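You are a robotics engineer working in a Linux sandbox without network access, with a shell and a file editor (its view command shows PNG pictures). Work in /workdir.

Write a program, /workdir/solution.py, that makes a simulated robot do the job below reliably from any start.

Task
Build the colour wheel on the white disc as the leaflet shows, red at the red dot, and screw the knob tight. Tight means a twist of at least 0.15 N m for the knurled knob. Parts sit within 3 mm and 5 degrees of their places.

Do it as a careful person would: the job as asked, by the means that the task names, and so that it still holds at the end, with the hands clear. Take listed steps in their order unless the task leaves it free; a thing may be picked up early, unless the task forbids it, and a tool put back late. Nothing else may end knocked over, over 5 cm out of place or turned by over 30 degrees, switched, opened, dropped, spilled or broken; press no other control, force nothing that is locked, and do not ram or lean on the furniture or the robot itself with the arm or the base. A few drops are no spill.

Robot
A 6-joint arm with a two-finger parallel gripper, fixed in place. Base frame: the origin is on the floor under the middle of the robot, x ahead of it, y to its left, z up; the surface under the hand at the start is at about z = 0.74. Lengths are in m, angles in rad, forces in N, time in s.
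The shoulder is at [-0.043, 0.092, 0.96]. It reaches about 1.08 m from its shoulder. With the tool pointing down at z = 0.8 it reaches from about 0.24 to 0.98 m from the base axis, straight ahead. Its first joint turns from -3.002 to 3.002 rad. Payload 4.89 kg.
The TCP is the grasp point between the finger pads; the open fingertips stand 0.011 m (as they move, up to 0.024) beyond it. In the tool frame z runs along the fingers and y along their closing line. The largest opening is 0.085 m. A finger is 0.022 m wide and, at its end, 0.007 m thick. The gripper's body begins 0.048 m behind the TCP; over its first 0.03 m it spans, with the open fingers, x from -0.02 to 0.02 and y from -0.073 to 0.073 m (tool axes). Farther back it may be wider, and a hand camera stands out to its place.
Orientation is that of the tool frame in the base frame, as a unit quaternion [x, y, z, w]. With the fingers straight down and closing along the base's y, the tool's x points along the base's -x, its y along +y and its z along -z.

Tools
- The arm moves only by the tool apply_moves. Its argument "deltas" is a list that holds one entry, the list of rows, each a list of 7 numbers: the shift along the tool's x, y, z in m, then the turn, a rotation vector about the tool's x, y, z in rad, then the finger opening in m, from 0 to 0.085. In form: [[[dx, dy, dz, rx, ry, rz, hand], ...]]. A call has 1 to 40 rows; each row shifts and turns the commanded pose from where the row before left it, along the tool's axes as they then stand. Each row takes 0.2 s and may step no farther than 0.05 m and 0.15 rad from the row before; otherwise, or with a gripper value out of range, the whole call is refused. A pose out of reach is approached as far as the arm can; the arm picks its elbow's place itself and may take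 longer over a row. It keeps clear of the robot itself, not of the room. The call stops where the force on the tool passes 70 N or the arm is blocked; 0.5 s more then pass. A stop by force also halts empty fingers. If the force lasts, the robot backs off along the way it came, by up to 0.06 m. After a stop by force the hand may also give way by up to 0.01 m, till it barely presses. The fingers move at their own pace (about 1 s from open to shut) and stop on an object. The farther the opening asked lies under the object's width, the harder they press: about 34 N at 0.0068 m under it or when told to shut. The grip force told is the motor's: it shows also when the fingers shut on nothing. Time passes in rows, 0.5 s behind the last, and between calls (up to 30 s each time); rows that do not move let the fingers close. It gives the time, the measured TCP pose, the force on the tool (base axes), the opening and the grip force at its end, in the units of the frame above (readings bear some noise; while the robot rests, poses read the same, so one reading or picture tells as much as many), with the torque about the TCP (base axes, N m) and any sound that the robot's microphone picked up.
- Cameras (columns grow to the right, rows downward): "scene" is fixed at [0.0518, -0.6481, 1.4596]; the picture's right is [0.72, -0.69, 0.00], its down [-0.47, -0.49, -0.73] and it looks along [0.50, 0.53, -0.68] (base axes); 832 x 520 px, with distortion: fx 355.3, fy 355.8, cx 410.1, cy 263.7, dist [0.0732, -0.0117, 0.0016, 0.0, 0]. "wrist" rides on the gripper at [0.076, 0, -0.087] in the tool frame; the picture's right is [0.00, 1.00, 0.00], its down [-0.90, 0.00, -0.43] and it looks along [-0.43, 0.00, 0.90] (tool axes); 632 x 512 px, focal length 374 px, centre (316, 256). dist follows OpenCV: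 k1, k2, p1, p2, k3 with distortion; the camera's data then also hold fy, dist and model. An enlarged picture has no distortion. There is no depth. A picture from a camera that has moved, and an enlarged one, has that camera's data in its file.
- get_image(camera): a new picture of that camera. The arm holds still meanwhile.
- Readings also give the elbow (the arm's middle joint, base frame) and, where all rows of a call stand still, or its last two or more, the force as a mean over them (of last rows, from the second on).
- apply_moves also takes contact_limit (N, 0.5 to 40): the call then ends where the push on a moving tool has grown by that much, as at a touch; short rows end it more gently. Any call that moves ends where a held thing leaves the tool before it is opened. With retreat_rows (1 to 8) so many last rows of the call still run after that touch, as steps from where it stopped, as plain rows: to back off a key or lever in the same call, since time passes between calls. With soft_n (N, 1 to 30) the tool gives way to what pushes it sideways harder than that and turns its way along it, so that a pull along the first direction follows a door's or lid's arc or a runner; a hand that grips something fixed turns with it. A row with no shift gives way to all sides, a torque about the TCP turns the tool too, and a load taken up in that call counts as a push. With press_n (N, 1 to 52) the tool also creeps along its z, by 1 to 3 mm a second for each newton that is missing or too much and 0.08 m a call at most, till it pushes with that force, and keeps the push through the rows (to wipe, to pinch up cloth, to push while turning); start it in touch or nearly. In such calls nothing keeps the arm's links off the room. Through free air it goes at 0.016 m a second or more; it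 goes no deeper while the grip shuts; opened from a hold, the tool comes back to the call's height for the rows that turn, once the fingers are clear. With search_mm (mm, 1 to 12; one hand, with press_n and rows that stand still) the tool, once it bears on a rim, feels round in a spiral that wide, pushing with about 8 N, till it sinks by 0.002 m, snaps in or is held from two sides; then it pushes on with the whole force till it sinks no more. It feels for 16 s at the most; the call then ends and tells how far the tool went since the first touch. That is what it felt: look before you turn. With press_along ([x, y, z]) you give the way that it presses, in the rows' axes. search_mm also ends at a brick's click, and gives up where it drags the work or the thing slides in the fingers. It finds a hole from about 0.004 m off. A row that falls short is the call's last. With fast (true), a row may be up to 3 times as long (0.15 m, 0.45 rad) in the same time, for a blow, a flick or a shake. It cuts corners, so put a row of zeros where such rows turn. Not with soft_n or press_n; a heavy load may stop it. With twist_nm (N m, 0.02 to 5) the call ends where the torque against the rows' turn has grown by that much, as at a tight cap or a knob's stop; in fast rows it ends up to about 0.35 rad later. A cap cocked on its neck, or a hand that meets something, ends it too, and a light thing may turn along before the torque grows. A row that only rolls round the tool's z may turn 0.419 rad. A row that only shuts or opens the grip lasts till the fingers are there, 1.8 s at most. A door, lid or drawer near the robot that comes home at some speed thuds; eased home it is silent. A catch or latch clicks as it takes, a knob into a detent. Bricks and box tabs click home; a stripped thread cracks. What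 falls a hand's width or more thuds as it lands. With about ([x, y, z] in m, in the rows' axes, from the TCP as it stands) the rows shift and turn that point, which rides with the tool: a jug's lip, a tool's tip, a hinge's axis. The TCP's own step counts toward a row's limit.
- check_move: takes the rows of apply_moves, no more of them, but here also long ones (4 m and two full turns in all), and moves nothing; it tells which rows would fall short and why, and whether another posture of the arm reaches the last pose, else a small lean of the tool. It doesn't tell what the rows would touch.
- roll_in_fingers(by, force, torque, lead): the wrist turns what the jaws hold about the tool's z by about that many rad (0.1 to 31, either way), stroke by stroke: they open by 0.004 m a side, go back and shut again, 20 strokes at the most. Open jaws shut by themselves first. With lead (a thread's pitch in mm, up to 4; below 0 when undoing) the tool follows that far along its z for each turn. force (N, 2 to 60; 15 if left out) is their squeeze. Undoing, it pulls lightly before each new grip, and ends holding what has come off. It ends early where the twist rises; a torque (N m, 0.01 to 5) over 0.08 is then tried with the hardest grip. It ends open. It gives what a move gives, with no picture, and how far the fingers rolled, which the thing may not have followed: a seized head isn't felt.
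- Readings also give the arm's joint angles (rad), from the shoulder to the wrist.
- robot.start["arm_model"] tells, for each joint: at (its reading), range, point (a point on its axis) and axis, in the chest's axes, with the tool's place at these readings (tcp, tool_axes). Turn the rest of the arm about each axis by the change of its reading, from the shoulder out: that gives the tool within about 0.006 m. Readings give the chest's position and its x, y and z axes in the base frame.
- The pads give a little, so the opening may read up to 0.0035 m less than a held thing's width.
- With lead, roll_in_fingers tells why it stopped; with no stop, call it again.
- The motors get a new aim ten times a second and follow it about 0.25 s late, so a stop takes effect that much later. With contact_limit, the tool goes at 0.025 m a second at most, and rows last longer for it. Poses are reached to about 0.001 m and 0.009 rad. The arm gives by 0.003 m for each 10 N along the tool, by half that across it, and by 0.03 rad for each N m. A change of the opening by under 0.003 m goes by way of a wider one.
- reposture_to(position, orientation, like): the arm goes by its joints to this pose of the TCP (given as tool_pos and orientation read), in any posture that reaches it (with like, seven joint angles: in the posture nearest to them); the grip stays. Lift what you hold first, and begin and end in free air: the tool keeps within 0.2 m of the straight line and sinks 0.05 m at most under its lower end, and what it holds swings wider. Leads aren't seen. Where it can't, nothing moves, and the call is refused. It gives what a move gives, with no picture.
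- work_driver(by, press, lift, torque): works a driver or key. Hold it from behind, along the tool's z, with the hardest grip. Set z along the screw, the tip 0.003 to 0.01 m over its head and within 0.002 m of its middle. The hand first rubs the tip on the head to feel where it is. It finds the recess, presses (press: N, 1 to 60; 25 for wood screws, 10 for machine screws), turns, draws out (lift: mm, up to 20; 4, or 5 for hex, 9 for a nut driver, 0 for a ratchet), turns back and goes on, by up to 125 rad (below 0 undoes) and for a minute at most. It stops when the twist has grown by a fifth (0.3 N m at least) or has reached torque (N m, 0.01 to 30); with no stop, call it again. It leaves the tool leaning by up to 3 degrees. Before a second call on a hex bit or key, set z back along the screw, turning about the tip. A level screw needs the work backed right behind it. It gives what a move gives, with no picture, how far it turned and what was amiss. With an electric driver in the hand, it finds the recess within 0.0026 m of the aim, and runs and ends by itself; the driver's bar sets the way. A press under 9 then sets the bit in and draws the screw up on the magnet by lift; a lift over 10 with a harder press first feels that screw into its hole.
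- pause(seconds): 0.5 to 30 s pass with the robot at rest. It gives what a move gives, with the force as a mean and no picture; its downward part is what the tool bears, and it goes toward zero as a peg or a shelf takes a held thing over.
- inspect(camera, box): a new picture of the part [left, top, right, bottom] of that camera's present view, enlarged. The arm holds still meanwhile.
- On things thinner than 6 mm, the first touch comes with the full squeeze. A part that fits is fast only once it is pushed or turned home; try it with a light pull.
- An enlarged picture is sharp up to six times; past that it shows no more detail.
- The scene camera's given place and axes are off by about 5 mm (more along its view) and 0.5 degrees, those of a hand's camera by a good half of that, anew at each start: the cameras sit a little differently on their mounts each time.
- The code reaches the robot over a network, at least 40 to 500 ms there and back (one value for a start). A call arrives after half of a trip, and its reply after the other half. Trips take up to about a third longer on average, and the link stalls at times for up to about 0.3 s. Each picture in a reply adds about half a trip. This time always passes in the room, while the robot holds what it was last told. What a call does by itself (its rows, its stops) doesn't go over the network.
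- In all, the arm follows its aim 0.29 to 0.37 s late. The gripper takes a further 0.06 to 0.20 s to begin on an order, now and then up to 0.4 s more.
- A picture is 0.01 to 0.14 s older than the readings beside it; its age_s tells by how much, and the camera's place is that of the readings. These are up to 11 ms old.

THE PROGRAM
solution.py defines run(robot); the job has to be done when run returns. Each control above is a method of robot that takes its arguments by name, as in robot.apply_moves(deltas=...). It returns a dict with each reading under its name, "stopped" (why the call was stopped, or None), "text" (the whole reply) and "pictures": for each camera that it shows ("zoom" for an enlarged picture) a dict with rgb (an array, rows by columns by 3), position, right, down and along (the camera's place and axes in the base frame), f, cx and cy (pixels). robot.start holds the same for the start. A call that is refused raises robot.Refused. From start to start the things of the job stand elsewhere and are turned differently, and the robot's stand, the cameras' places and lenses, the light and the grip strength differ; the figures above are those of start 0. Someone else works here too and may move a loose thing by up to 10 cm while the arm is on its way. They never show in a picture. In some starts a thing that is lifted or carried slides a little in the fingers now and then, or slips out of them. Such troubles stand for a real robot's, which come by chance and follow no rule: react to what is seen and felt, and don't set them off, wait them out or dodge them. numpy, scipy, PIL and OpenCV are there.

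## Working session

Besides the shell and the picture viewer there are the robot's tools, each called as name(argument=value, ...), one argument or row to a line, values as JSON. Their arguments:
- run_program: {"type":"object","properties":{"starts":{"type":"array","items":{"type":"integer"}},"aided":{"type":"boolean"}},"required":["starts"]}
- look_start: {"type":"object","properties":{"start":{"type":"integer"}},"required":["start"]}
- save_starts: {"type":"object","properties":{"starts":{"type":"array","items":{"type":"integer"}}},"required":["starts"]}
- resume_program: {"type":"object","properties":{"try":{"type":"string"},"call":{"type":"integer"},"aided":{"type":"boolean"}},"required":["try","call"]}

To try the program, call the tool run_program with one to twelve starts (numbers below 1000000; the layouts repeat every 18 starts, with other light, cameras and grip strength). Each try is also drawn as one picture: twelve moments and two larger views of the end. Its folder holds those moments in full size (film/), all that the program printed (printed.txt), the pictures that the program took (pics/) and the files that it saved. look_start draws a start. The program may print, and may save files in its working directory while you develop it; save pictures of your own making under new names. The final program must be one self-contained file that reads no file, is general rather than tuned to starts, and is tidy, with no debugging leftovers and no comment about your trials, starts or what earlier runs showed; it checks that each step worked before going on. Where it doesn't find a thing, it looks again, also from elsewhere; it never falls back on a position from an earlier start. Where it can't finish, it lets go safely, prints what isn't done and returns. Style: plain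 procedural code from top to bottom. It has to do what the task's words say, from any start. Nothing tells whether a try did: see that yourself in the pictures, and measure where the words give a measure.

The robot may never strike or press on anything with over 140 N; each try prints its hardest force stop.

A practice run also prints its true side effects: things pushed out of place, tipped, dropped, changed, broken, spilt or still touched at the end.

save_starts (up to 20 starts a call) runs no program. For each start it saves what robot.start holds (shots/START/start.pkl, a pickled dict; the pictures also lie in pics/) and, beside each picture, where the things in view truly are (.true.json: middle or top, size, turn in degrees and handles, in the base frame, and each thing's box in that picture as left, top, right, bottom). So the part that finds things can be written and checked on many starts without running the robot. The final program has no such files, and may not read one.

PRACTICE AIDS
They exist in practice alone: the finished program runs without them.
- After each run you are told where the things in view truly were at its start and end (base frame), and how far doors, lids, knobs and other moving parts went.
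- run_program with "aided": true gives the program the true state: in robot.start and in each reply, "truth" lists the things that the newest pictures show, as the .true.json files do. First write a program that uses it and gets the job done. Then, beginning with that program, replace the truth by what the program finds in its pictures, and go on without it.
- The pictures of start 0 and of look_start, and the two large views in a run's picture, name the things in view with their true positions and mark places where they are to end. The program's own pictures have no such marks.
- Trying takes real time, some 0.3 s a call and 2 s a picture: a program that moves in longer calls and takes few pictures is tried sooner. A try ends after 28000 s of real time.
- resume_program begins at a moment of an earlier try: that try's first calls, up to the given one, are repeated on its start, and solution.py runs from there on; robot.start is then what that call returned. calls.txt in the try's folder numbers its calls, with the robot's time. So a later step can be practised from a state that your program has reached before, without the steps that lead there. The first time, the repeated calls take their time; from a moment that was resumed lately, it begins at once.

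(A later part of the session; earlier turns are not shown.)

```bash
    for place in stations(job):
        view = look_at(job, place, 0.42)
        job.leaflet = job.leaflet or find_leaflet(job, view)
        job.loose.update(parts_in(job, view, place, 0.42, [name for name in PARTS if name not in job.loose]))
        if len(job.loose) == len(PARTS):
            break
    job.area = cv2.convexHull(np.float32([pose[:2, 3] for pose in [job.disc, *job.loose.values()]]))


def fallen_part(job, views, name, centre):
    """The pose of a part that lies tilted or on other things near this place, or None."""
    shape, best, best_agreement = SHAPES[name], None, 0.55
    for height in (0.0, 0.008, 0.016, 0.024, 0.032, 0.04):
        for _, pose in match(views[0], shape, centre, job.table + height, 0.15, 0.0015, 6):
            if name_of(views[0], shape, pose) != name:
                continue
            for reach in (0.01, 0.004):
                pose, agreement = fit(views, shape, pose, ANY, reach)
            if agreement > best_agreement and all(name_of(view, shape, pose) == name for view in views):
                best, best_agreement = pose, agreement
    return best


def locate(job, name):
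    """Look for a loose part anew: round its last place, then over the whole table."""
    last = job.loose.pop(name, None)
    others = [other for other in PARTS if other not in job.fitted]
    places = [(last[:3, 3], 0.28)] if last is not None else []
    for place, height in places + [(place, 0.38) for place in stations(job)]:
        views = []
        for roll in (0.0, 1.4):
            views.append(look_at(job, place, height, roll))
            job.loose.update(parts_in(job, views[-1], place, height, others))
            if name in job.loose:
                return
        pose = fallen_part(job, views, name, place)
        if pose is not None:
            job.loose[name] = pose
            return
    raise RuntimeError(f"the {name} part was not found")


# ---------------------------------------------------------------- choosing a grip

def obstacles(job, skip):
    """Points on the tops of everything on the table but the named part."""
    tops = [raised(circle(radius, 90), DISC_HEIGHT) for radius in np.arange(0.026, 0.117, 0.01)]
    tops += [raised(circle(BOSS_RADIUS, 12), BOSS_TOP), raised(circle(0.003, 4), STUD_TOP)]
    tops += [transform(seat_in_disc(name), PEG) for name in HUES]
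    points = [transform(job.disc, np.vstack(tops))]
    poses = {**job.loose, **{name: job.disc @ seat_in_disc(name) for name in job.fitted}}
    for name, pose in poses.items():
        if name != skip:
            for solid in bodies(name, pose):
                top = solid[len(solid) // 2:]
                points += [points_along(top, 0.004)[0], points_along((top + top.mean(axis=0)) / 2, 0.006)[0], top]
    if job.leaflet:
        depth, side = np.meshgrid(np.arange(0, 0.135, 0.006), np.arange(job.leaflet.right, job.leaflet.left, 0.012))
        face = np.c_[job.leaflet.front + depth.ravel(), side.ravel(), 2 * depth.ravel()]
        points.append(transform(job.leaflet.frame, face))
    return np.vstack(points)


def clearance(tool, opening, points):
    """The least distance between the hand and the points, negative where it would hit them."""
    local = transform(np.linalg.inv(tool), points)[:, None]
    local = local[np.linalg.norm(local[:, 0], axis=1) < 0.26]
    boxes = np.array(finger_boxes(opening) + BODY_BOXES)
    outside = np.maximum(boxes[:, ::2] - local, local - boxes[:, 1::2])
    distance = np.linalg.norm(np.maximum(outside, 0), axis=-1) + np.minimum(outside.max(axis=-1), 0)
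    return distance.min(initial=0.1)


def holds(name):
    """Ways to take hold of a part: (cost, middle, yaw, width, opening, fingertips' height, exact).

    An exact hold leaves the part square in the hand; the others serve only to move it.
    """
    if name == "knob":
        return [(0, (0, 0), yaw, 0.0275, 0.040, 0.003, True) for yaw in np.arange(12) * np.pi / 6]
    if name == "pointer":
        return [(k % 2 * 0.3, (0, 0), k * np.pi / 3, 0.022, 0.034, 0.0058, True) for k in range(6)]
    ways = []
    for flip in (0, np.pi):
        ways += [(abs(x) * 50, (x, 0), flip, BLOCK_WIDTH, 0.063, 0.004, True) for x in (0, -0.008, 0.008)]
        for skew in np.radians([0, -8, 8, -16, 16]):
            ways.append((1 + 4 * abs(skew), (0, 0), flip + skew, BLOCK_WIDTH, 0.078, 0.002, False))
            ways += [(1.5 + 4 * abs(skew), (-0.0054 * side, 0.013), flip - side * np.radians(67.5) + skew,
                      0.068, OPEN, 0.002, False) for side in (-1, 1)]
    return ways


def grip_pose(pose, way, lean):
    """The tool's pose for a hold, leant about the fingers' closing line."""
    _, middle, yaw, width, _, low, _ = way
    tips = flat_pose(*middle, low + 0.011 * abs(np.sin(lean)), yaw) @ flat_pose(0.01 * np.sin(lean), 0, 0)
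    axes = DOWN @ rotation((0, -lean, 0))
    return pose @ tips @ make_pose(-tip_length(width) * axes[:, 2], axes)


def seat_goal(job, name, grip, shift=(0.0, 0.0, 0.0)):
    """The tool's pose that puts a part, held so, in its place (or this far from it)."""
    seat, period = shifted(job.disc @ seat_in_disc(name), shift), SHAPES[name].period or np.pi / 18
    turns = np.arange(0, 2 * np.pi - 0.01, period)
    goals = [seat @ flat_pose(0, 0, 0, turn) @ np.linalg.inv(grip) for turn in turns]
    return within_reach(min(goals, key=lambda goal: abs(roll_of(goal))), seat[:3, 3] + 0.004 * UP)


def plan_grip(job, name):
    """The best hold for a loose part: its way and lean, and whether it can go straight to its place."""
    pose, points, plans = job.loose[name], obstacles(job, name), []
    flat = pose[2, 3] < job.table + 0.002 and tilt_of(pose) < 0.04
    for way in holds(name):
        sign = np.sign(heading(yaw_of(pose) + way[2]) @ outward(pose[:3, 3]))
        for lean in sign * np.radians(np.arange(0, 46, 3)):
            tool = grip_pose(pose, way, lean)
            if spare_reach(tool) > 0.003:
                break
        else:
            continue
        if abs(roll_of(tool)) > ROLL_LIMIT - 0.3 * abs(lean) or (name, way[1:3]) in job.failed:
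            continue
        seat_roll = abs(roll_of(seat_goal(job, name, np.linalg.inv(tool) @ pose)))
        direct = way[6] and flat and lean == 0 and seat_roll < ROLL_LIMIT
        room = clearance(tool, way[4], points)
        cost = (way[0] + 3 * abs(lean) + 0.1 * abs(roll_of(tool)) + (0.1 * seat_roll if direct else 2)
                + 20 * max(0, 0.012 - room) + 1500 * max(0, 0.002 - room))
        plans.append((cost, way, lean, direct))
    if not plans:
        raise RuntimeError(f"the {name} part lies out of the hand's reach")
    return min(plans, key=lambda plan: plan[0])[1:]


# ---------------------------------------------------------------- picking up and setting down

def still_held(job):
    """Whether the part is still between the fingers; if not, it counts as loose about where it fell."""
    if job.holding and job.width < job.held_width - 0.006:
        print(f"the {job.holding} part slipped out of the fingers")
        job.loose[job.holding], job.holding = job.tool @ job.grip, None
    return job.holding is not None


def let_go(job):
    set_fingers(job, job.width + 0.009)
    job.holding = None


def pick_up(job, name):
    """Grip a loose part where a last look shows it. Gives whether the hold is fit for assembly.

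    Afterwards job.holding tells whether anything was gripped at all.
    """
    way, lean, direct = plan_grip(job, name)
    shape, pose = SHAPES[name], job.loose[name]
    job.opening = OPEN
    travel(job, within_reach(shifted(grip_pose(pose, way, lean), 0.04 * UP)))
    view = look(job)
    pose, agreement = fit([view], shape, pose, FLAT if shape.period else (0, 1), 0.006)
    if agreement < 0.6 or name_of(view, shape, pose) != name:
        locate(job, name)
        return False
    job.loose[name] = pose

    goal = grip_pose(pose, way, lean)
    above = within_reach(shifted(goal, 0.017 * UP))
    job.opening = way[4]
    move(job, above, step=0.012, still=2)
    align(job, above, 0.0008)
    blocked = move(job, goal, step=0.004, contact_limit=5.0)
    if not blocked:
        align(job, goal, 0.0008)
        set_fingers(job, way[3] - 0.012)
    if blocked or not -0.004 < job.width - way[3] < (0.0025 if direct else 0.014):
        print(f"the fingers did not get hold of the {name} part")
        set_fingers(job, way[4])
        job.failed.append((name, way[1:3]))
        locate(job, name)
        return False
    job.holding, job.held_width = name, job.width
    job.grip = np.linalg.inv(job.tool) @ job.loose.pop(name)
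    if direct:
        job.grip[1, 3] = 0.0  # the fingers have centred it
    job.failed.clear()
    return direct


def free_spot(job):
    """A pose of the tool that sets the held part down flat, clear of the rest and in easy reach."""
    part, points = job.tool @ job.grip, obstacles(job, job.holding)
    level = rotation(np.cross(part[:3, 2], UP) / np.sinc(tilt_of(part) / np.pi)) @ part[:3, :3]
    upright = tilt_of(make_pose(part[:3, 3], level) @ np.linalg.inv(job.grip)) < 0.1
    turn = np.copysign(0.7, roll_of(job.tool)) if upright else 0.0
    spots = []
    for x in np.arange(job.area[..., 0].min(), job.area[..., 0].max(), 0.02):
        for y in np.arange(job.area[..., 1].min(), job.area[..., 1].max(), 0.02):
            spot = np.array([x, y, job.table])
            inside = cv2.pointPolygonTest(job.area, (float(x), float(y)), True) > -0.02
            if inside and 0.42 < np.hypot(*(spot - SHOULDER)[:2]) < 0.88:
                room = np.linalg.norm(points[:, :2] - spot[:2], axis=1).min()
                spots.append((np.linalg.norm(spot - part[:3, 3]) + 15 * max(0, 0.07 - room), x, y))
    goals = []
    for cost, x, y in sorted(spots)[:40]:
        swing = np.cross(outward(part[:3, 3]), outward((x, y)))[2] + turn
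        goal = make_pose((x, y, job.table), rotation(swing * UP) @ level) @ np.linalg.inv(job.grip)
        cost += 60 * max(0, 0.008 - clearance(goal, job.width + 0.01, points))
        goals.append((cost + (abs(roll_of(goal)) > ROLL_LIMIT - 0.3 * tilt_of(goal)), goal))
    return min(goals, key=lambda goal: goal[0])[1]


def carry(job, goal):
    """Take the held part to a pose over the table, as low as the things on the way allow."""
    points = obstacles(job, job.holding)
    z = max(job.tool[2, 3], goal[2, 3]) + 0.012
    for z in np.arange(z, z + 0.1, 0.01):
        ends = [within_reach(shifted(pose, (z - pose[2, 3]) * UP)) for pose in (job.tool, goal)]
        clear = True
        for tool in waypoints(*ends, 0.015):
            load = np.vstack(bodies(job.holding, tool @ job.grip))
            near = np.linalg.norm(points[:, :2] - (tool @ job.grip)[:2, 3], axis=1) < 0.06
            clear = (clear and clearance(tool, job.width, points) > 0.01
                     and points[near, 2].max(initial=job.table) < load[:, 2].min() - 0.01)
        if clear:
            break
    for end, step in zip(ends, (0.012, 0.03)):
        if move(job, end, step=step):
            set_fingers(job, job.opening)
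        if not still_held(job):
            return


def set_aside(job):
    """Lay the held part on a free spot of the table, to be gripped afresh."""
    name, goal = job.holding, free_spot(job)
    carry(job, goal)
    if still_held(job):
        move(job, shifted(goal, -0.012 * UP), step=0.004, contact_limit=4.0)
        job.loose[name] = flat_pose(*(job.tool @ job.grip)[:2, 3], job.table, yaw_of(job.tool @ job.grip))
        let_go(job)
    locate(job, name)


# ---------------------------------------------------------------- putting parts in their places

def bring_to_seat(job, name, height):
    """Carry the held part to this height over its place; a block goes round the stud, not over it."""
    goal = seat_goal(job, name, job.grip, height * UP)
    rise(job, goal[2, 3])
    if not still_held(job):
        return
    targets, centre = [goal], job.disc[:3, 3]
    start, end = ((pose[:3, 3] - centre) * [1, 1, 0] for pose in (job.tool, goal))
    way = (start - end) / max(np.linalg.norm(start - end), 1e-6)
    if name in HUES and -2 * end @ way > 0.03 and np.linalg.norm(start - end) > 0.03:
        entry = end - 2 * (end @ way) * way
        first, last = np.arctan2(entry[1], entry[0]), np.arctan2(end[1], end[0])
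        angles = first + wrap(last - first) * np.arange(5) / 5
        targets = [within_reach(tool_pose(centre * [1, 1, 0] + PEG_OUT * heading(angle) + goal[2, 3] * UP,
                                          roll_of(goal))) for angle in angles] + targets
    if move(job, *targets, step=0.03, still=1):
        set_fingers(job, job.opening)


def check_hold(job, view):
    """Measure how the part sits in the fingers now. Gives whether it can still be put in so."""
    shape = SHAPES[job.holding]
    pose, agreement = fit([view], shape, job.tool @ job.grip, FLAT if shape.period else (0, 1), of_load=True)
    if agreement > 0.7:
        job.grip = np.linalg.inv(job.tool) @ pose
    return agreement > 0.7


def hover(job, name, height):
    """Bring the part over its place and measure both there. Gives whether all is set to put it in."""
    for _ in range(3):
        bring_to_seat(job, name, height)
        if not still_held(job):
            return False
        view = look(job)
        if not check_hold(job, view):
            return False
        view.load = bodies(name, job.tool @ job.grip)
        pose, agreement = fit_disc(job, [view], job.disc)
        if agreement > 0.65:
            job.disc = pose
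            return True
        find_disc(job)
    return False


def height_over_seat(job, name):
    return (job.tool @ job.grip)[2, 3] - (job.disc @ seat_in_disc(name))[2, 3]


def feel_down(job, name):
    """Let the hand feel round for the opening on whose rim the part bears."""
    rows = [[0.0] * 6 + [job.opening]] * 5
    note(job, job.robot.apply_moves(deltas=[rows], press_n=7.0, search_mm=3.5))


def put_in(job, name):
    """Lower the held part onto its peg or the stud and let go. Gives whether it went down."""
    if name in HUES:
        rim, rest, height = PEG_HEIGHT, 0.0012, 0.028
    else:
        rim = STUD_TOP - seat_in_disc(name)[2, 3]
        rest, height = (0.0015 if name == "pointer" else rim - 0.004), rim + 0.012
    for attempt in range(3):
        if not hover(job, name, height):
            return False
        if name in HUES:  # come in from a little outside, where the neighbours leave more room
            out = (job.disc @ seat_in_disc(name))[:3, 1] * 0.004
            move(job, seat_goal(job, name, job.grip, out + 0.019 * UP), step=0.005)
            move(job, seat_goal(job, name, job.grip, out + 0.012 * UP), step=0.003, contact_limit=4.0)
        if name not in HUES or not job.reply["stopped"]:
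            align(job, seat_goal(job, name, job.grip, (rim + 0.003) * UP))
            move(job, seat_goal(job, name, job.grip, -0.002 * UP), step=0.002, contact_limit=7.0)
        if not still_held(job):
            return False
        if rest < height_over_seat(job, name) < rim + 0.002 and (attempt or name not in HUES):
            feel_down(job, name)
        if still_held(job) and height_over_seat(job, name) < rest:
            let_go(job)
            return True
    return False


def offset_from_seat(job, name, views):
    """How far (distance, angle) the views show a part to be from its place, or None if it is not there."""
    shape, seat = SHAPES[name], job.disc @ seat_in_disc(name)
    top = make_shape(shape.height, shape.level, [loop[:, :2] for loop in shape.outline])
    pose, agreement = fit(views, top, seat, FLAT if shape.period else (0, 1), 0.004)
    if agreement < 0.55 or name_of(views[0], shape, pose) != name:
        return None
    return gap(pose, seat), abs(wrap(yaw_of(pose) - yaw_of(seat)))


def sits_well(job, name, view):
    offset = offset_from_seat(job, name, [view])
    return offset is not None and offset[0] < 0.0022 and offset[1] < np.radians(3.5)


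def fit_part(job, name):
    """Get one part from the table into its place, whatever goes amiss on the way."""
    for _ in range(12):
        if name not in job.loose:
            locate(job, name)
        direct = pick_up(job, name)
        if not job.holding:
            continue
        if direct and put_in(job, name):
            if name == "knob":
                return
            job.fitted.append(name)
            if sits_well(job, name, view_disc(job)):
                return
            print(f"the {name} part does not sit in its place")
            job.fitted.remove(name)
            job.loose[name] = job.disc @ seat_in_disc(name)
        if still_held(job):
            set_aside(job)
        else:
            locate(job, name)
    raise RuntimeError(f"the {name} part could not be put in its place")


def tighten(job):
    """Run the knob down the thread and twist it tight."""
    for _ in range(5):
        reply = job.robot.roll_in_fingers(by=25.0, torque=0.25, lead=1.0)
        note(job, reply)
        if reply["stopped"]:
            break
    job.opening = job.width
    job.fitted.append("knob")


def run(robot):
    job = SimpleNamespace(robot=robot, table=TABLE, mount=np.zeros(7), opening=OPEN, holding=None, grip=None,
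                          held_width=0.0, disc=None, leaflet=None, area=None, loose={}, fitted=[], failed=[])
    note(job, robot.start)
    calibrate(job)
    survey(job)
    for name in PARTS:
        fit_part(job, name)
    tighten(job)
    view = view_disc(job)
    print([(name, offset_from_seat(job, name, [view])) for name in PARTS])
E
cat > dev/hooks.py <<'E'


# ======== development hooks
import pickle as _pk, time as _time
_L=[]; _J=[None]
def _fmt(v):
    if isinstance(v,np.ndarray) and v.shape==(4,4): return '<%.1f %.1f %.1f y%.1f t%.1f>'%(*(v[:3,3]*1000),np.degrees(yaw_of(v)),np.degrees(tilt_of(v)))
    if isinstance(v,np.ndarray): return str(np.round(v,4)) if v.size<9 else 'arr'
    if isinstance(v,(float,np.floating)): return '%.4f'%v
    if isinstance(v,(tuple,list)): return '('+', '.join(_fmt(a) for a in v)+')'
    if isinstance(v,dict): return '{'+', '.join(k+':'+_fmt(a) for k,a in v.items())+'}'
    if isinstance(v,SimpleNamespace): return 'V%d'%v.n if hasattr(v,'n') else ('leaflet '+_fmt(vars(v)) if hasattr(v,'front') else '.')
    return str(v)[:150]
_depth=[0]
def _trace(name,pre=False):
    f=globals()[name]
    def g(*a,**k):
        if pre: print('  '*_depth[0]+'>',name,_fmt([x for x in a if isinstance(x,(str,float))]),'t=%.0f'%_J[0].reply['time'] if _J[0] else '')
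        _depth[0]+=1
        try: r=f(*a,**k)
        finally: _depth[0]-=1
        if not pre or r is not None: print('  '*_depth[0]+name,_fmt([x for x in a if isinstance(x,(str,float))]),'=',_fmt(r))
        return r
    globals()[name]=g
for _n in 'calibrate survey fit_part pick_up put_in set_aside locate find_disc tighten feel_down'.split(): _trace(_n,True)
for _n in 'disc_in parts_in find_leaflet fallen_part plan_grip free_spot offset_from_seat touch_down'.split(): _trace(_n)
_note=note
def note(job,reply):
    _J[0]=job; r=_note(job,reply)
    extra=[l for l in reply['text'].split('\n') if not l.startswith(('time','tool_pos','orient','ft_','mean force','width','grasp_f','joint','elbow','chest','stopped in'))]
    if r or extra: print('  '*_depth[0]+'! t=%.0f'%reply['time'],_fmt(job.tool),'F',reply['ft_force'],'w',reply['width'],(r or '')[:110],extra)
    return r
_look=look
def look(job):
    v=_look(job); v.n=len(_L)
    _L.append(dict(rgb=cv2.imencode('.png',(v.rgb*255).round().astype(np.uint8))[1],**{k:getattr(v,k) for k in('tool','opening','camera','focal','centre','lens','load')},mount=job.mount.copy(),
        holding=job.holding,grip=None if job.grip is None else job.grip.copy(),disc=job.disc,fitted=list(job.fitted),loose=dict(job.loose),truth=job.reply.get('truth')))
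    return v
_fit=fit
def fit(views,shape,pose,*a,**k):
    p,ag=_fit(views,shape,pose,*a,**k)
    import sys; who=sys._getframe(1).f_code.co_name
    if who not in('parts_in','fallen_part','offset_from_seat'):
        d=np.linalg.inv(pose)@p
        print('  '*_depth[0]+'fit',who,_fmt(views),_fmt(p),'d',np.round(d[:3,3]*1000,1),np.round(np.degrees(Rotation.from_matrix(d[:3,:3]).as_rotvec()),1),'ag %.2f'%ag, np.round(views[0].mount*1000,1) if k.get('calibrate') else '')
    return p,ag
_let_go=let_go
def let_go(job):
    print('  '*_depth[0]+'let_go',_fmt(np.linalg.inv(job.disc@seat_in_disc(job.holding))@job.tool@job.grip),job.reply['ft_force'],'tool tilt %.1f roll %.0f'%(np.degrees(tilt_of(job.tool)),np.degrees(roll_of(job.tool)))); _let_go(job)
_run=run
def run(robot):
    t0=_time.process_time()
    try: _run(robot)
    finally:
        _pk.dump(_L,open('views.pkl','wb')); print('cpu %.0f'%(_time.process_time()-t0),'pictures',len(_L))
E
sed -i 's/, linear_sum_assignment//; s/"orange": 24, "yellow": 53/"orange": 26, "yellow": 55/; s/"red": 0,/"red": 1,/; s/"purple": 268, "pink": 327/"purple": 271, "pink": 330/' dev/p1_geometry.py
cat dev/p1_geometry.py dev/p2_vision.py dev/p3_job.py > dev/main.py; cat dev/main.py dev/hooks.py > solution.py
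cat > dev/t_mask.py <<'E'
exec(open('dev/main.py').read())
import pickle,time
ims=[]
x=np.load('dev/x1.npy'); mount=np.r_[x[:6],0]
L=pickle.load(open('runs/004_start16/log.pkl','rb'))
job=SimpleNamespace(table=TABLE,fitted=[],disc=None,leaflet=None)
def mk(l,m): return make_view(l['pic'],m,make_pose(l['r']['tool_pos'],Rotation.from_quat(l['r']['orientation']).as_matrix()),l['r']['width'])
m=np.zeros(7); V=[mk(l,m) for l in L if l['tag']=='disc']
t=time.time(); p=disc_in(job,V[0],(.74,.3)); print(p,time.time()-t)
t=time.time(); p,ag=fit_disc(job,V[:4],p,reach=.012,calibrate=True); print(p[:3,3],np.degrees(yaw_of(p)),ag,m*1000,time.time()-t)
for v in V: q,ag=fit_disc(job,[v],p); print((q[:3,3]-p[:3,3])*1000,np.degrees(yaw_of(q)),ag)
job.disc=p; print(find_leaflet(job,V[0]))
t=time.time(); print({k:(v[:2,3],np.degrees(yaw_of(v))) for k,v in parts_in(job,V[2],(.74,.3),.42,PARTS).items()},time.time()-t)
for l in [l for l in L if l['tag']=='fingers'][::2]:
    v=mk(l,m); im=(v.rgb**.6*255).astype(np.uint8)[...,::-1].copy(); cv2.drawContours(im,cv2.findContours(unhidden(v),cv2.RETR_LIST,1)[0],-1,(0,255,0),1); ims.append(im)
cv2.imwrite('dev/a.png',np.hstack(ims))
for l in L[1:8]:
    T=make_pose(l['r']['tool_pos'],Rotation.from_quat(l['r']['orientation']).as_matrix()); q=l['r']['joint angles']
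    print(q,arm_bearing(T),roll_of(T),spare_reach(T),.817-np.sqrt(.425**2+.392**2+2*.425*.392*np.cos(q[3])))
E
python3 dev/t_mask.py
```

```text
None 0.2815053462982178Traceback (most recent call last):
  File "/workdir/dev/t_mask.py", line 10, in <module>
    t=time.time(); p,ag=fit_disc(job,V[:4],p,reach=.012,calibrate=True); print(p[:3,3],np.degrees(yaw_of(p)),ag,m*1000,time.time()-t)
                        ~~~~~~~~^^^^^^^^^^^^^^^^^^^^^^^^^^^^^^^^^^^^^^^
  File "<string>", line 516, in fit_disc
  File "<string>", line 375, in fit
  File "<string>", line 366, in pose_at
ValueError: matmul: Input operand 0 does not have enough dimensions (has 0, gufunc core with signature (n?,k),(k,m?)->(n?,m?) requires 1)
```

View /workdir/dev/a.png

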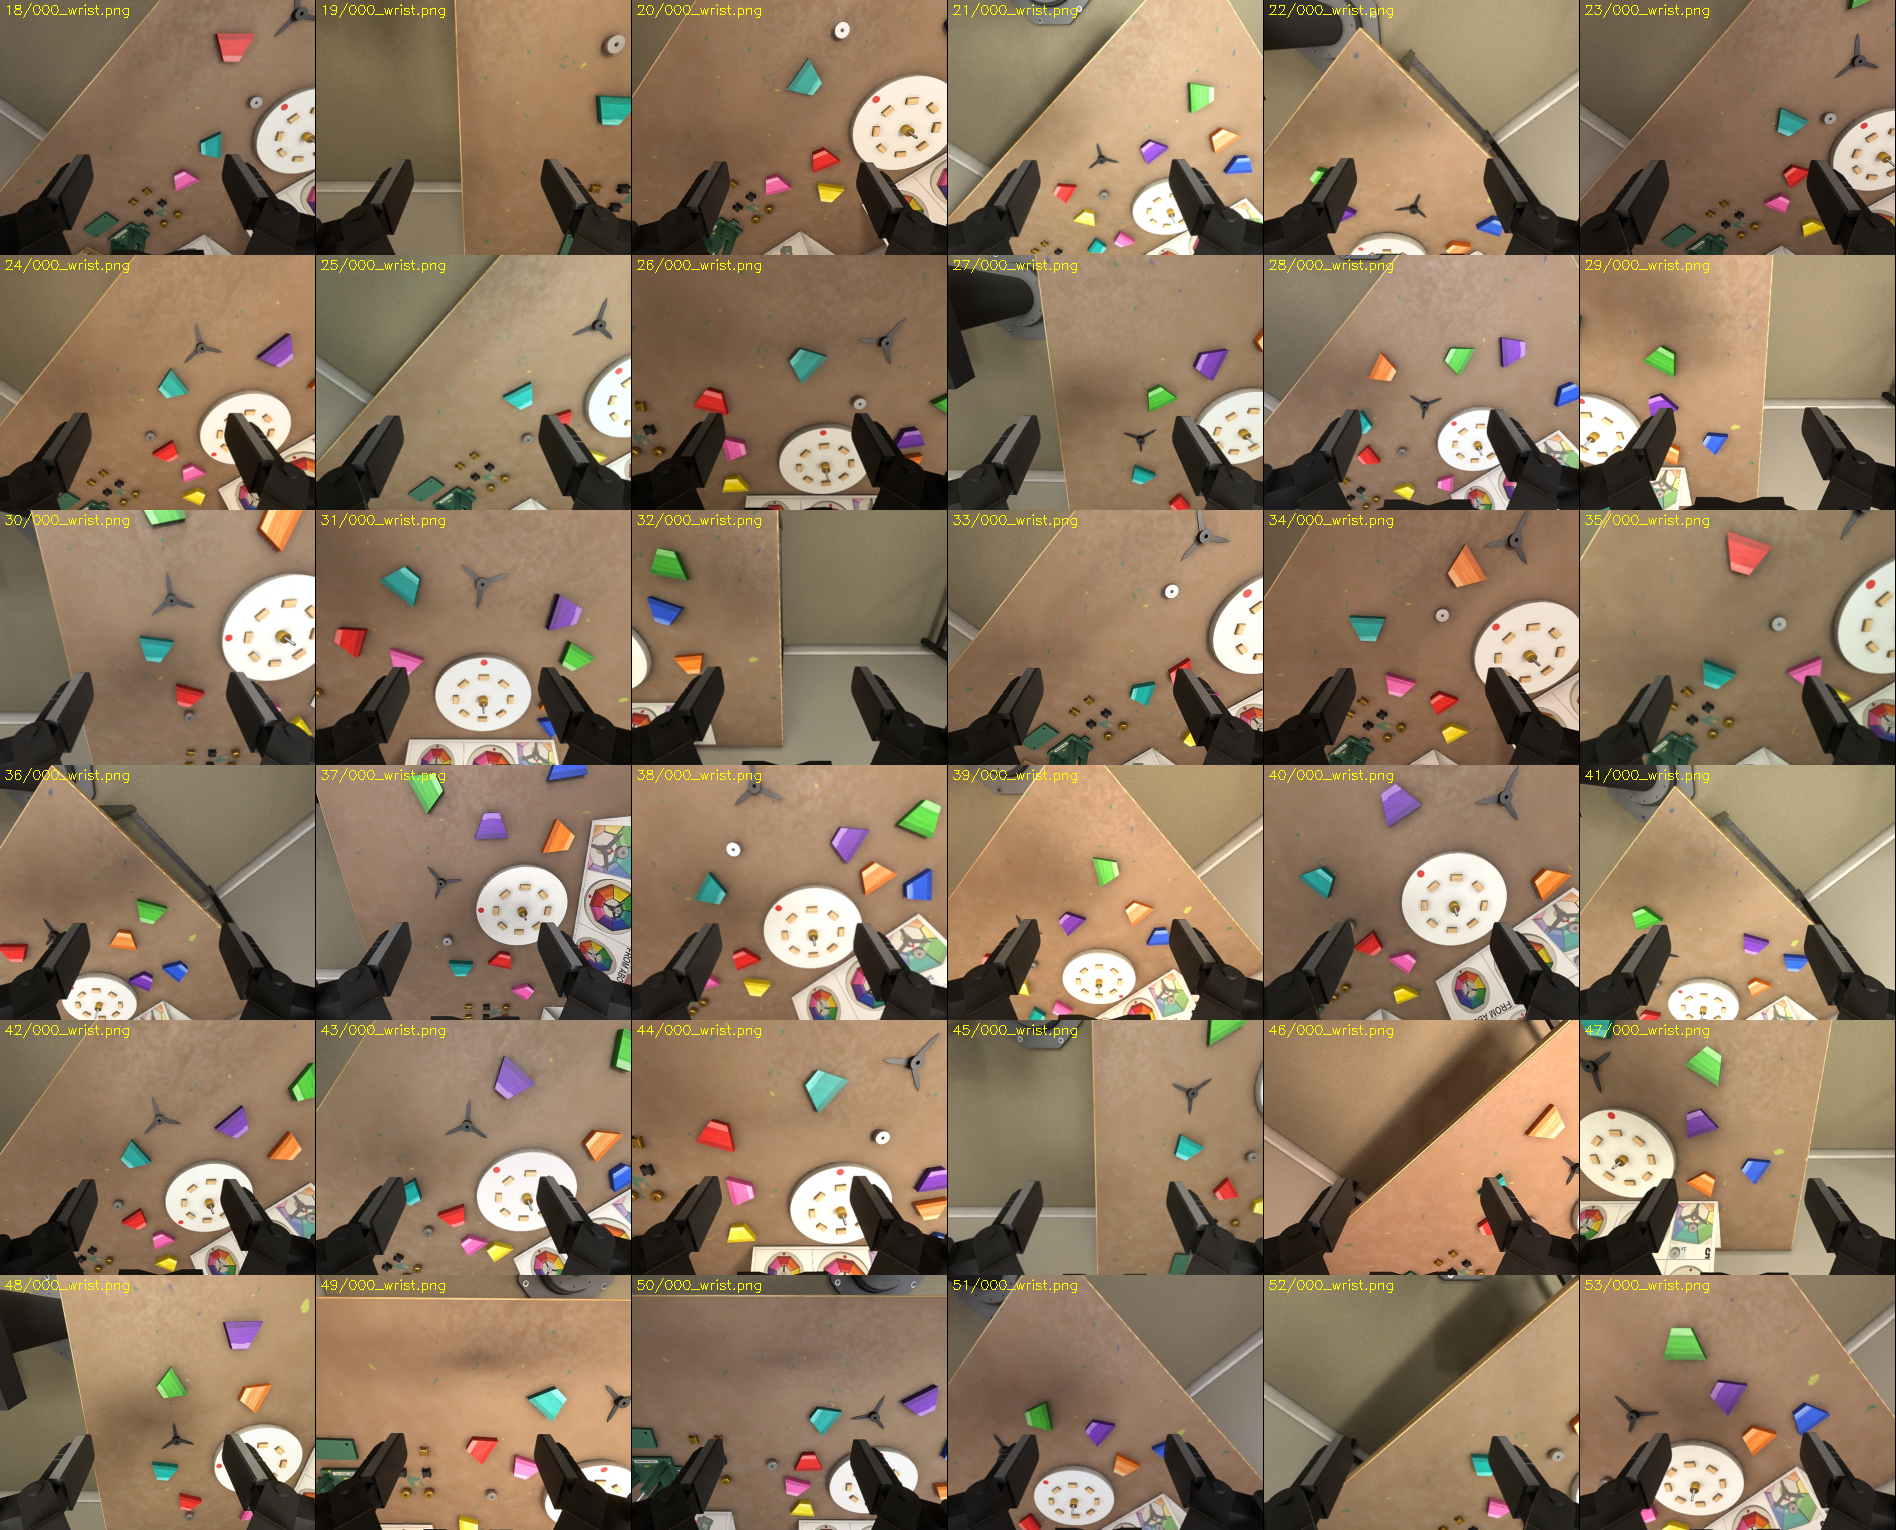

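```bash
cd /workdir; ls -la . dev runs; cat dev/p1_geometry.py
```

```text
.:
total 84
drwxr-xr-x  8 agent agent  4096 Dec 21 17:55 .
drwxr-xr-x 22 root  root   4096 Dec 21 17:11 ..
drwx------  3 agent agent  4096 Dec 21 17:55 .config
drwxr-xr-x  2 agent agent  4096 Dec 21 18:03 dev
drwxr-xr-x  2 agent agent  4096 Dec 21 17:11 pics
drwxr-xr-x  8 agent agent  4096 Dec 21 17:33 runs
drwxr-xr-x 80 agent agent  4096 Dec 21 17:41 shots
-rw-r--r--  1 agent agent 49659 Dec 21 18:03 solution.py
drwxr-xr-x  3 agent agent  4096 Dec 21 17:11 start0

dev:
total 13904
drwxr-xr-x 2 agent agent    4096 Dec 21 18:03 .
drwxr-xr-x 8 agent agent    4096 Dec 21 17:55 ..
-rw-r--r-- 1 agent agent 3865035 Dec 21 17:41 a.png
-rw-r--r-- 1 agent agent    1543 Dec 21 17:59 an.py
-rw-r--r-- 1 agent agent    1664 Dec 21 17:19 base.py
-rw-r--r-- 1 agent agent    2873 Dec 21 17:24 cal1.py
-rw-r--r-- 1 agent agent     854 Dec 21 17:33 g.py
-rw-r--r-- 1 agent agent    3195 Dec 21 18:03 hooks.py
-rw-r--r-- 1 agent agent 3270149 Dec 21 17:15 m0.png
-rw-r--r-- 1 agent agent 3124711 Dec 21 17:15 m1.png
-rw-r--r-- 1 agent agent 3448902 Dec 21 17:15 m2.png
-rw-r--r-- 1 agent agent   46464 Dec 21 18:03 main.py
-rw-r--r-- 1 agent agent     597 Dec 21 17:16 mm.py
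-rw-r--r-- 1 agent agent     951 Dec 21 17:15 mont.py
-rw-r--r-- 1 agent agent    5205 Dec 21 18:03 p1_geometry.py
-rw-r--r-- 1 agent agent   12788 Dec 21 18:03 p2_vision.py
-rw-r--r-- 1 agent agent   28471 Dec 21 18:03 p3_job.py
-rw-r--r-- 1 agent agent    1276 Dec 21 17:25 rect.py
-rw-r--r-- 1 agent agent  358440 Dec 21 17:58 rows.pkl
-rw-r--r-- 1 agent agent    1391 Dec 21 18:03 t_mask.py
-rw-r--r-- 1 agent agent    4245 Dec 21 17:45 t_match.py
-rw-r--r-- 1 agent agent     248 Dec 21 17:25 x1.npy

runs:
total 32
drwxr-xr-x 8 agent agent 4096 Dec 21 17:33 .
drwxr-xr-x 8 agent agent 4096 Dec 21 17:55 ..
drwxr-xr-x 3 agent agent 4096 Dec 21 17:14 002_start1
drwxr-xr-x 4 agent agent 4096 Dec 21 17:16 003_start16
drwxr-xr-x 4 agent agent 4096 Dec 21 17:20 004_start16
drwxr-xr-x 4 agent agent 4096 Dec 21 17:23 005_start16
drwxr-xr-x 4 agent agent 4096 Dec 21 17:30 006_start16
drwxr-xr-x 4 agent agent 4096 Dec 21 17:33 007_start16
"""Build the colour wheel: eight blocks on the disc's pegs, then the pointer, then the knob.

Parts are found by matching their outlines in the pictures and are named by their colour.
Lengths are in m and angles in rad. Poses are 4 x 4 matrices in the base frame; a part's own
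origin is the middle of its underside.
"""
from types import SimpleNamespace

import cv2
import numpy as np
from scipy.ndimage import map_coordinates
from scipy.optimize import least_squares
from scipy.spatial.transform import Rotation

# ---------------------------------------------------------------- the job

# The leaflet's order, clockwise from the red dot as seen from above, with each hue in degrees.
HUES = {"red": 1, "orange": 26, "yellow": 55, "green": 110,
        "teal": 173, "blue": 222, "purple": 271, "pink": 330}
PARTS = [*HUES, "pointer", "knob"]

TABLE = 0.74
DISC_RADIUS, DISC_HEIGHT = 0.116, 0.022
DOT_OUT, DOT_RADIUS = 0.105, 0.007
PEG_OUT, PEG_HEIGHT = 0.066, 0.008
BOSS_RADIUS, BOSS_TOP, STUD_TOP = 0.011, 0.039, 0.066
BLOCK_WIDTH, BLOCK_HEIGHT = 0.052, 0.016
BLOCK_OUTLINE = np.array([(-0.037, 0.026), (-0.0155, -0.026), (0.0155, -0.026), (0.037, 0.026)])
HUB_RADIUS, HUB_HEIGHT, ARM_HEIGHT = 0.011, 0.014, 0.003
ARM_OUTLINE = np.array([(0.012, -0.005), (0.042, -0.004), (0.052, 0), (0.042, 0.004), (0.012, 0.005)])
KNOB_RADIUS, KNOB_HEIGHT, HOLE_RADIUS = 0.014, 0.016, 0.0033

UP = np.array([0.0, 0.0, 1.0])


# ---------------------------------------------------------------- geometry

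def wrap(angle, period=2 * np.pi):
    return (angle + period / 2) % period - period / 2


def heading(angle):
    return np.array([np.cos(angle), np.sin(angle), 0.0])


def rotation(vector):
    return Rotation.from_rotvec(vector).as_matrix()


def make_pose(position, turn):
    pose = np.eye(4)
    pose[:3, :3], pose[:3, 3] = turn, position
    return pose


def flat_pose(x, y, z, yaw=0.0):
    return make_pose((x, y, z), rotation(yaw * UP))


def shifted(pose, shift):
    return make_pose(pose[:3, 3] + shift, pose[:3, :3])


def transform(pose, points):
    return points @ pose[:3, :3].T + pose[:3, 3]


def yaw_of(pose):
    return np.arctan2(pose[1, 0], pose[0, 0])


def tilt_of(pose):
    return np.arccos(min(1.0, abs(pose[2, 2])))


def gap(first, second):
    """The level distance between two poses."""
    return np.linalg.norm(first[:2, 3] - second[:2, 3])


def circle(radius, corners=48):
    angles = np.linspace(0, 2 * np.pi, corners, endpoint=False)
    return radius * np.c_[np.cos(angles), np.sin(angles)]


def raised(outline, z):
    return np.c_[outline, np.full(len(outline), z)]


def prism(outline, low, high):
    return np.vstack([raised(outline, low), raised(outline, high)])


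def rectangle(x0, x1, y0, y1):
    return np.array([(x0, y0), (x1, y0), (x1, y1), (x0, y1)])


def points_along(loop, spacing):
    """Evenly spread points on a closed polygon, and its direction at each."""
    points, directions = [], []
    for start, end in zip(loop, np.roll(loop, -1, axis=0)):
        length = np.linalg.norm(end - start)
        count = max(1, round(length / spacing))
        points += [start + (end - start) * (i + 0.5) / count for i in range(count)]
        directions += [(end - start) / length] * count
    return np.array(points), np.array(directions)


# ---------------------------------------------------------------- the parts' shapes

def make_shape(height, level, outline, loops=(), solids=(), period=2 * np.pi):
    """A shape for matching: level loops seen from above, and convex solids seen in silhouette.

    The loops of the outline, all at one level, serve for the first search; the shape repeats
    after a turn by period (0 for a round one).
    """
    outline = [raised(loop, level) for loop in outline]
    return SimpleNamespace(height=height, level=level, outline=outline, period=period,
                           loops=outline + list(loops), solids=list(solids))


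def seat_in_disc(name):
    """Where a part belongs, in the frame of the disc, whose x points at the red dot."""
    if name == "pointer":
        return flat_pose(0, 0, BOSS_TOP)
    if name == "knob":
        return flat_pose(0, 0, BOSS_TOP + HUB_HEIGHT)
    angle = -PARTS.index(name) * np.pi / 4
    return flat_pose(*PEG_OUT * heading(angle)[:2], DISC_HEIGHT, angle - np.pi / 2)


BLOCK = make_shape(BLOCK_HEIGHT, BLOCK_HEIGHT, [BLOCK_OUTLINE],
                   solids=[prism(BLOCK_OUTLINE, 0, BLOCK_HEIGHT)])
POINTER = make_shape(HUB_HEIGHT, ARM_HEIGHT,
                     [ARM_OUTLINE @ rotation(k * 2 * np.pi / 3 * UP)[:2, :2] for k in range(3)],
                     loops=[raised(circle(HUB_RADIUS, 32), HUB_HEIGHT),
                            raised(circle(HOLE_RADIUS, 16), HUB_HEIGHT)], period=2 * np.pi / 3)
KNOB = make_shape(KNOB_HEIGHT, KNOB_HEIGHT, [circle(KNOB_RADIUS - 0.0008, 32), circle(HOLE_RADIUS, 16)],
                  period=0)
DISC = make_shape(DISC_HEIGHT, DISC_HEIGHT, [circle(DISC_RADIUS, 180)], period=0)
PEG = np.vstack([prism(rectangle(-0.012, 0.012, -0.007, 0.007), 0, PEG_HEIGHT - 0.002),
                 raised(rectangle(-0.010, 0.010, -0.005, 0.005), PEG_HEIGHT)])
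SHAPES = {**dict.fromkeys(HUES, BLOCK), "pointer": POINTER, "knob": KNOB}
```

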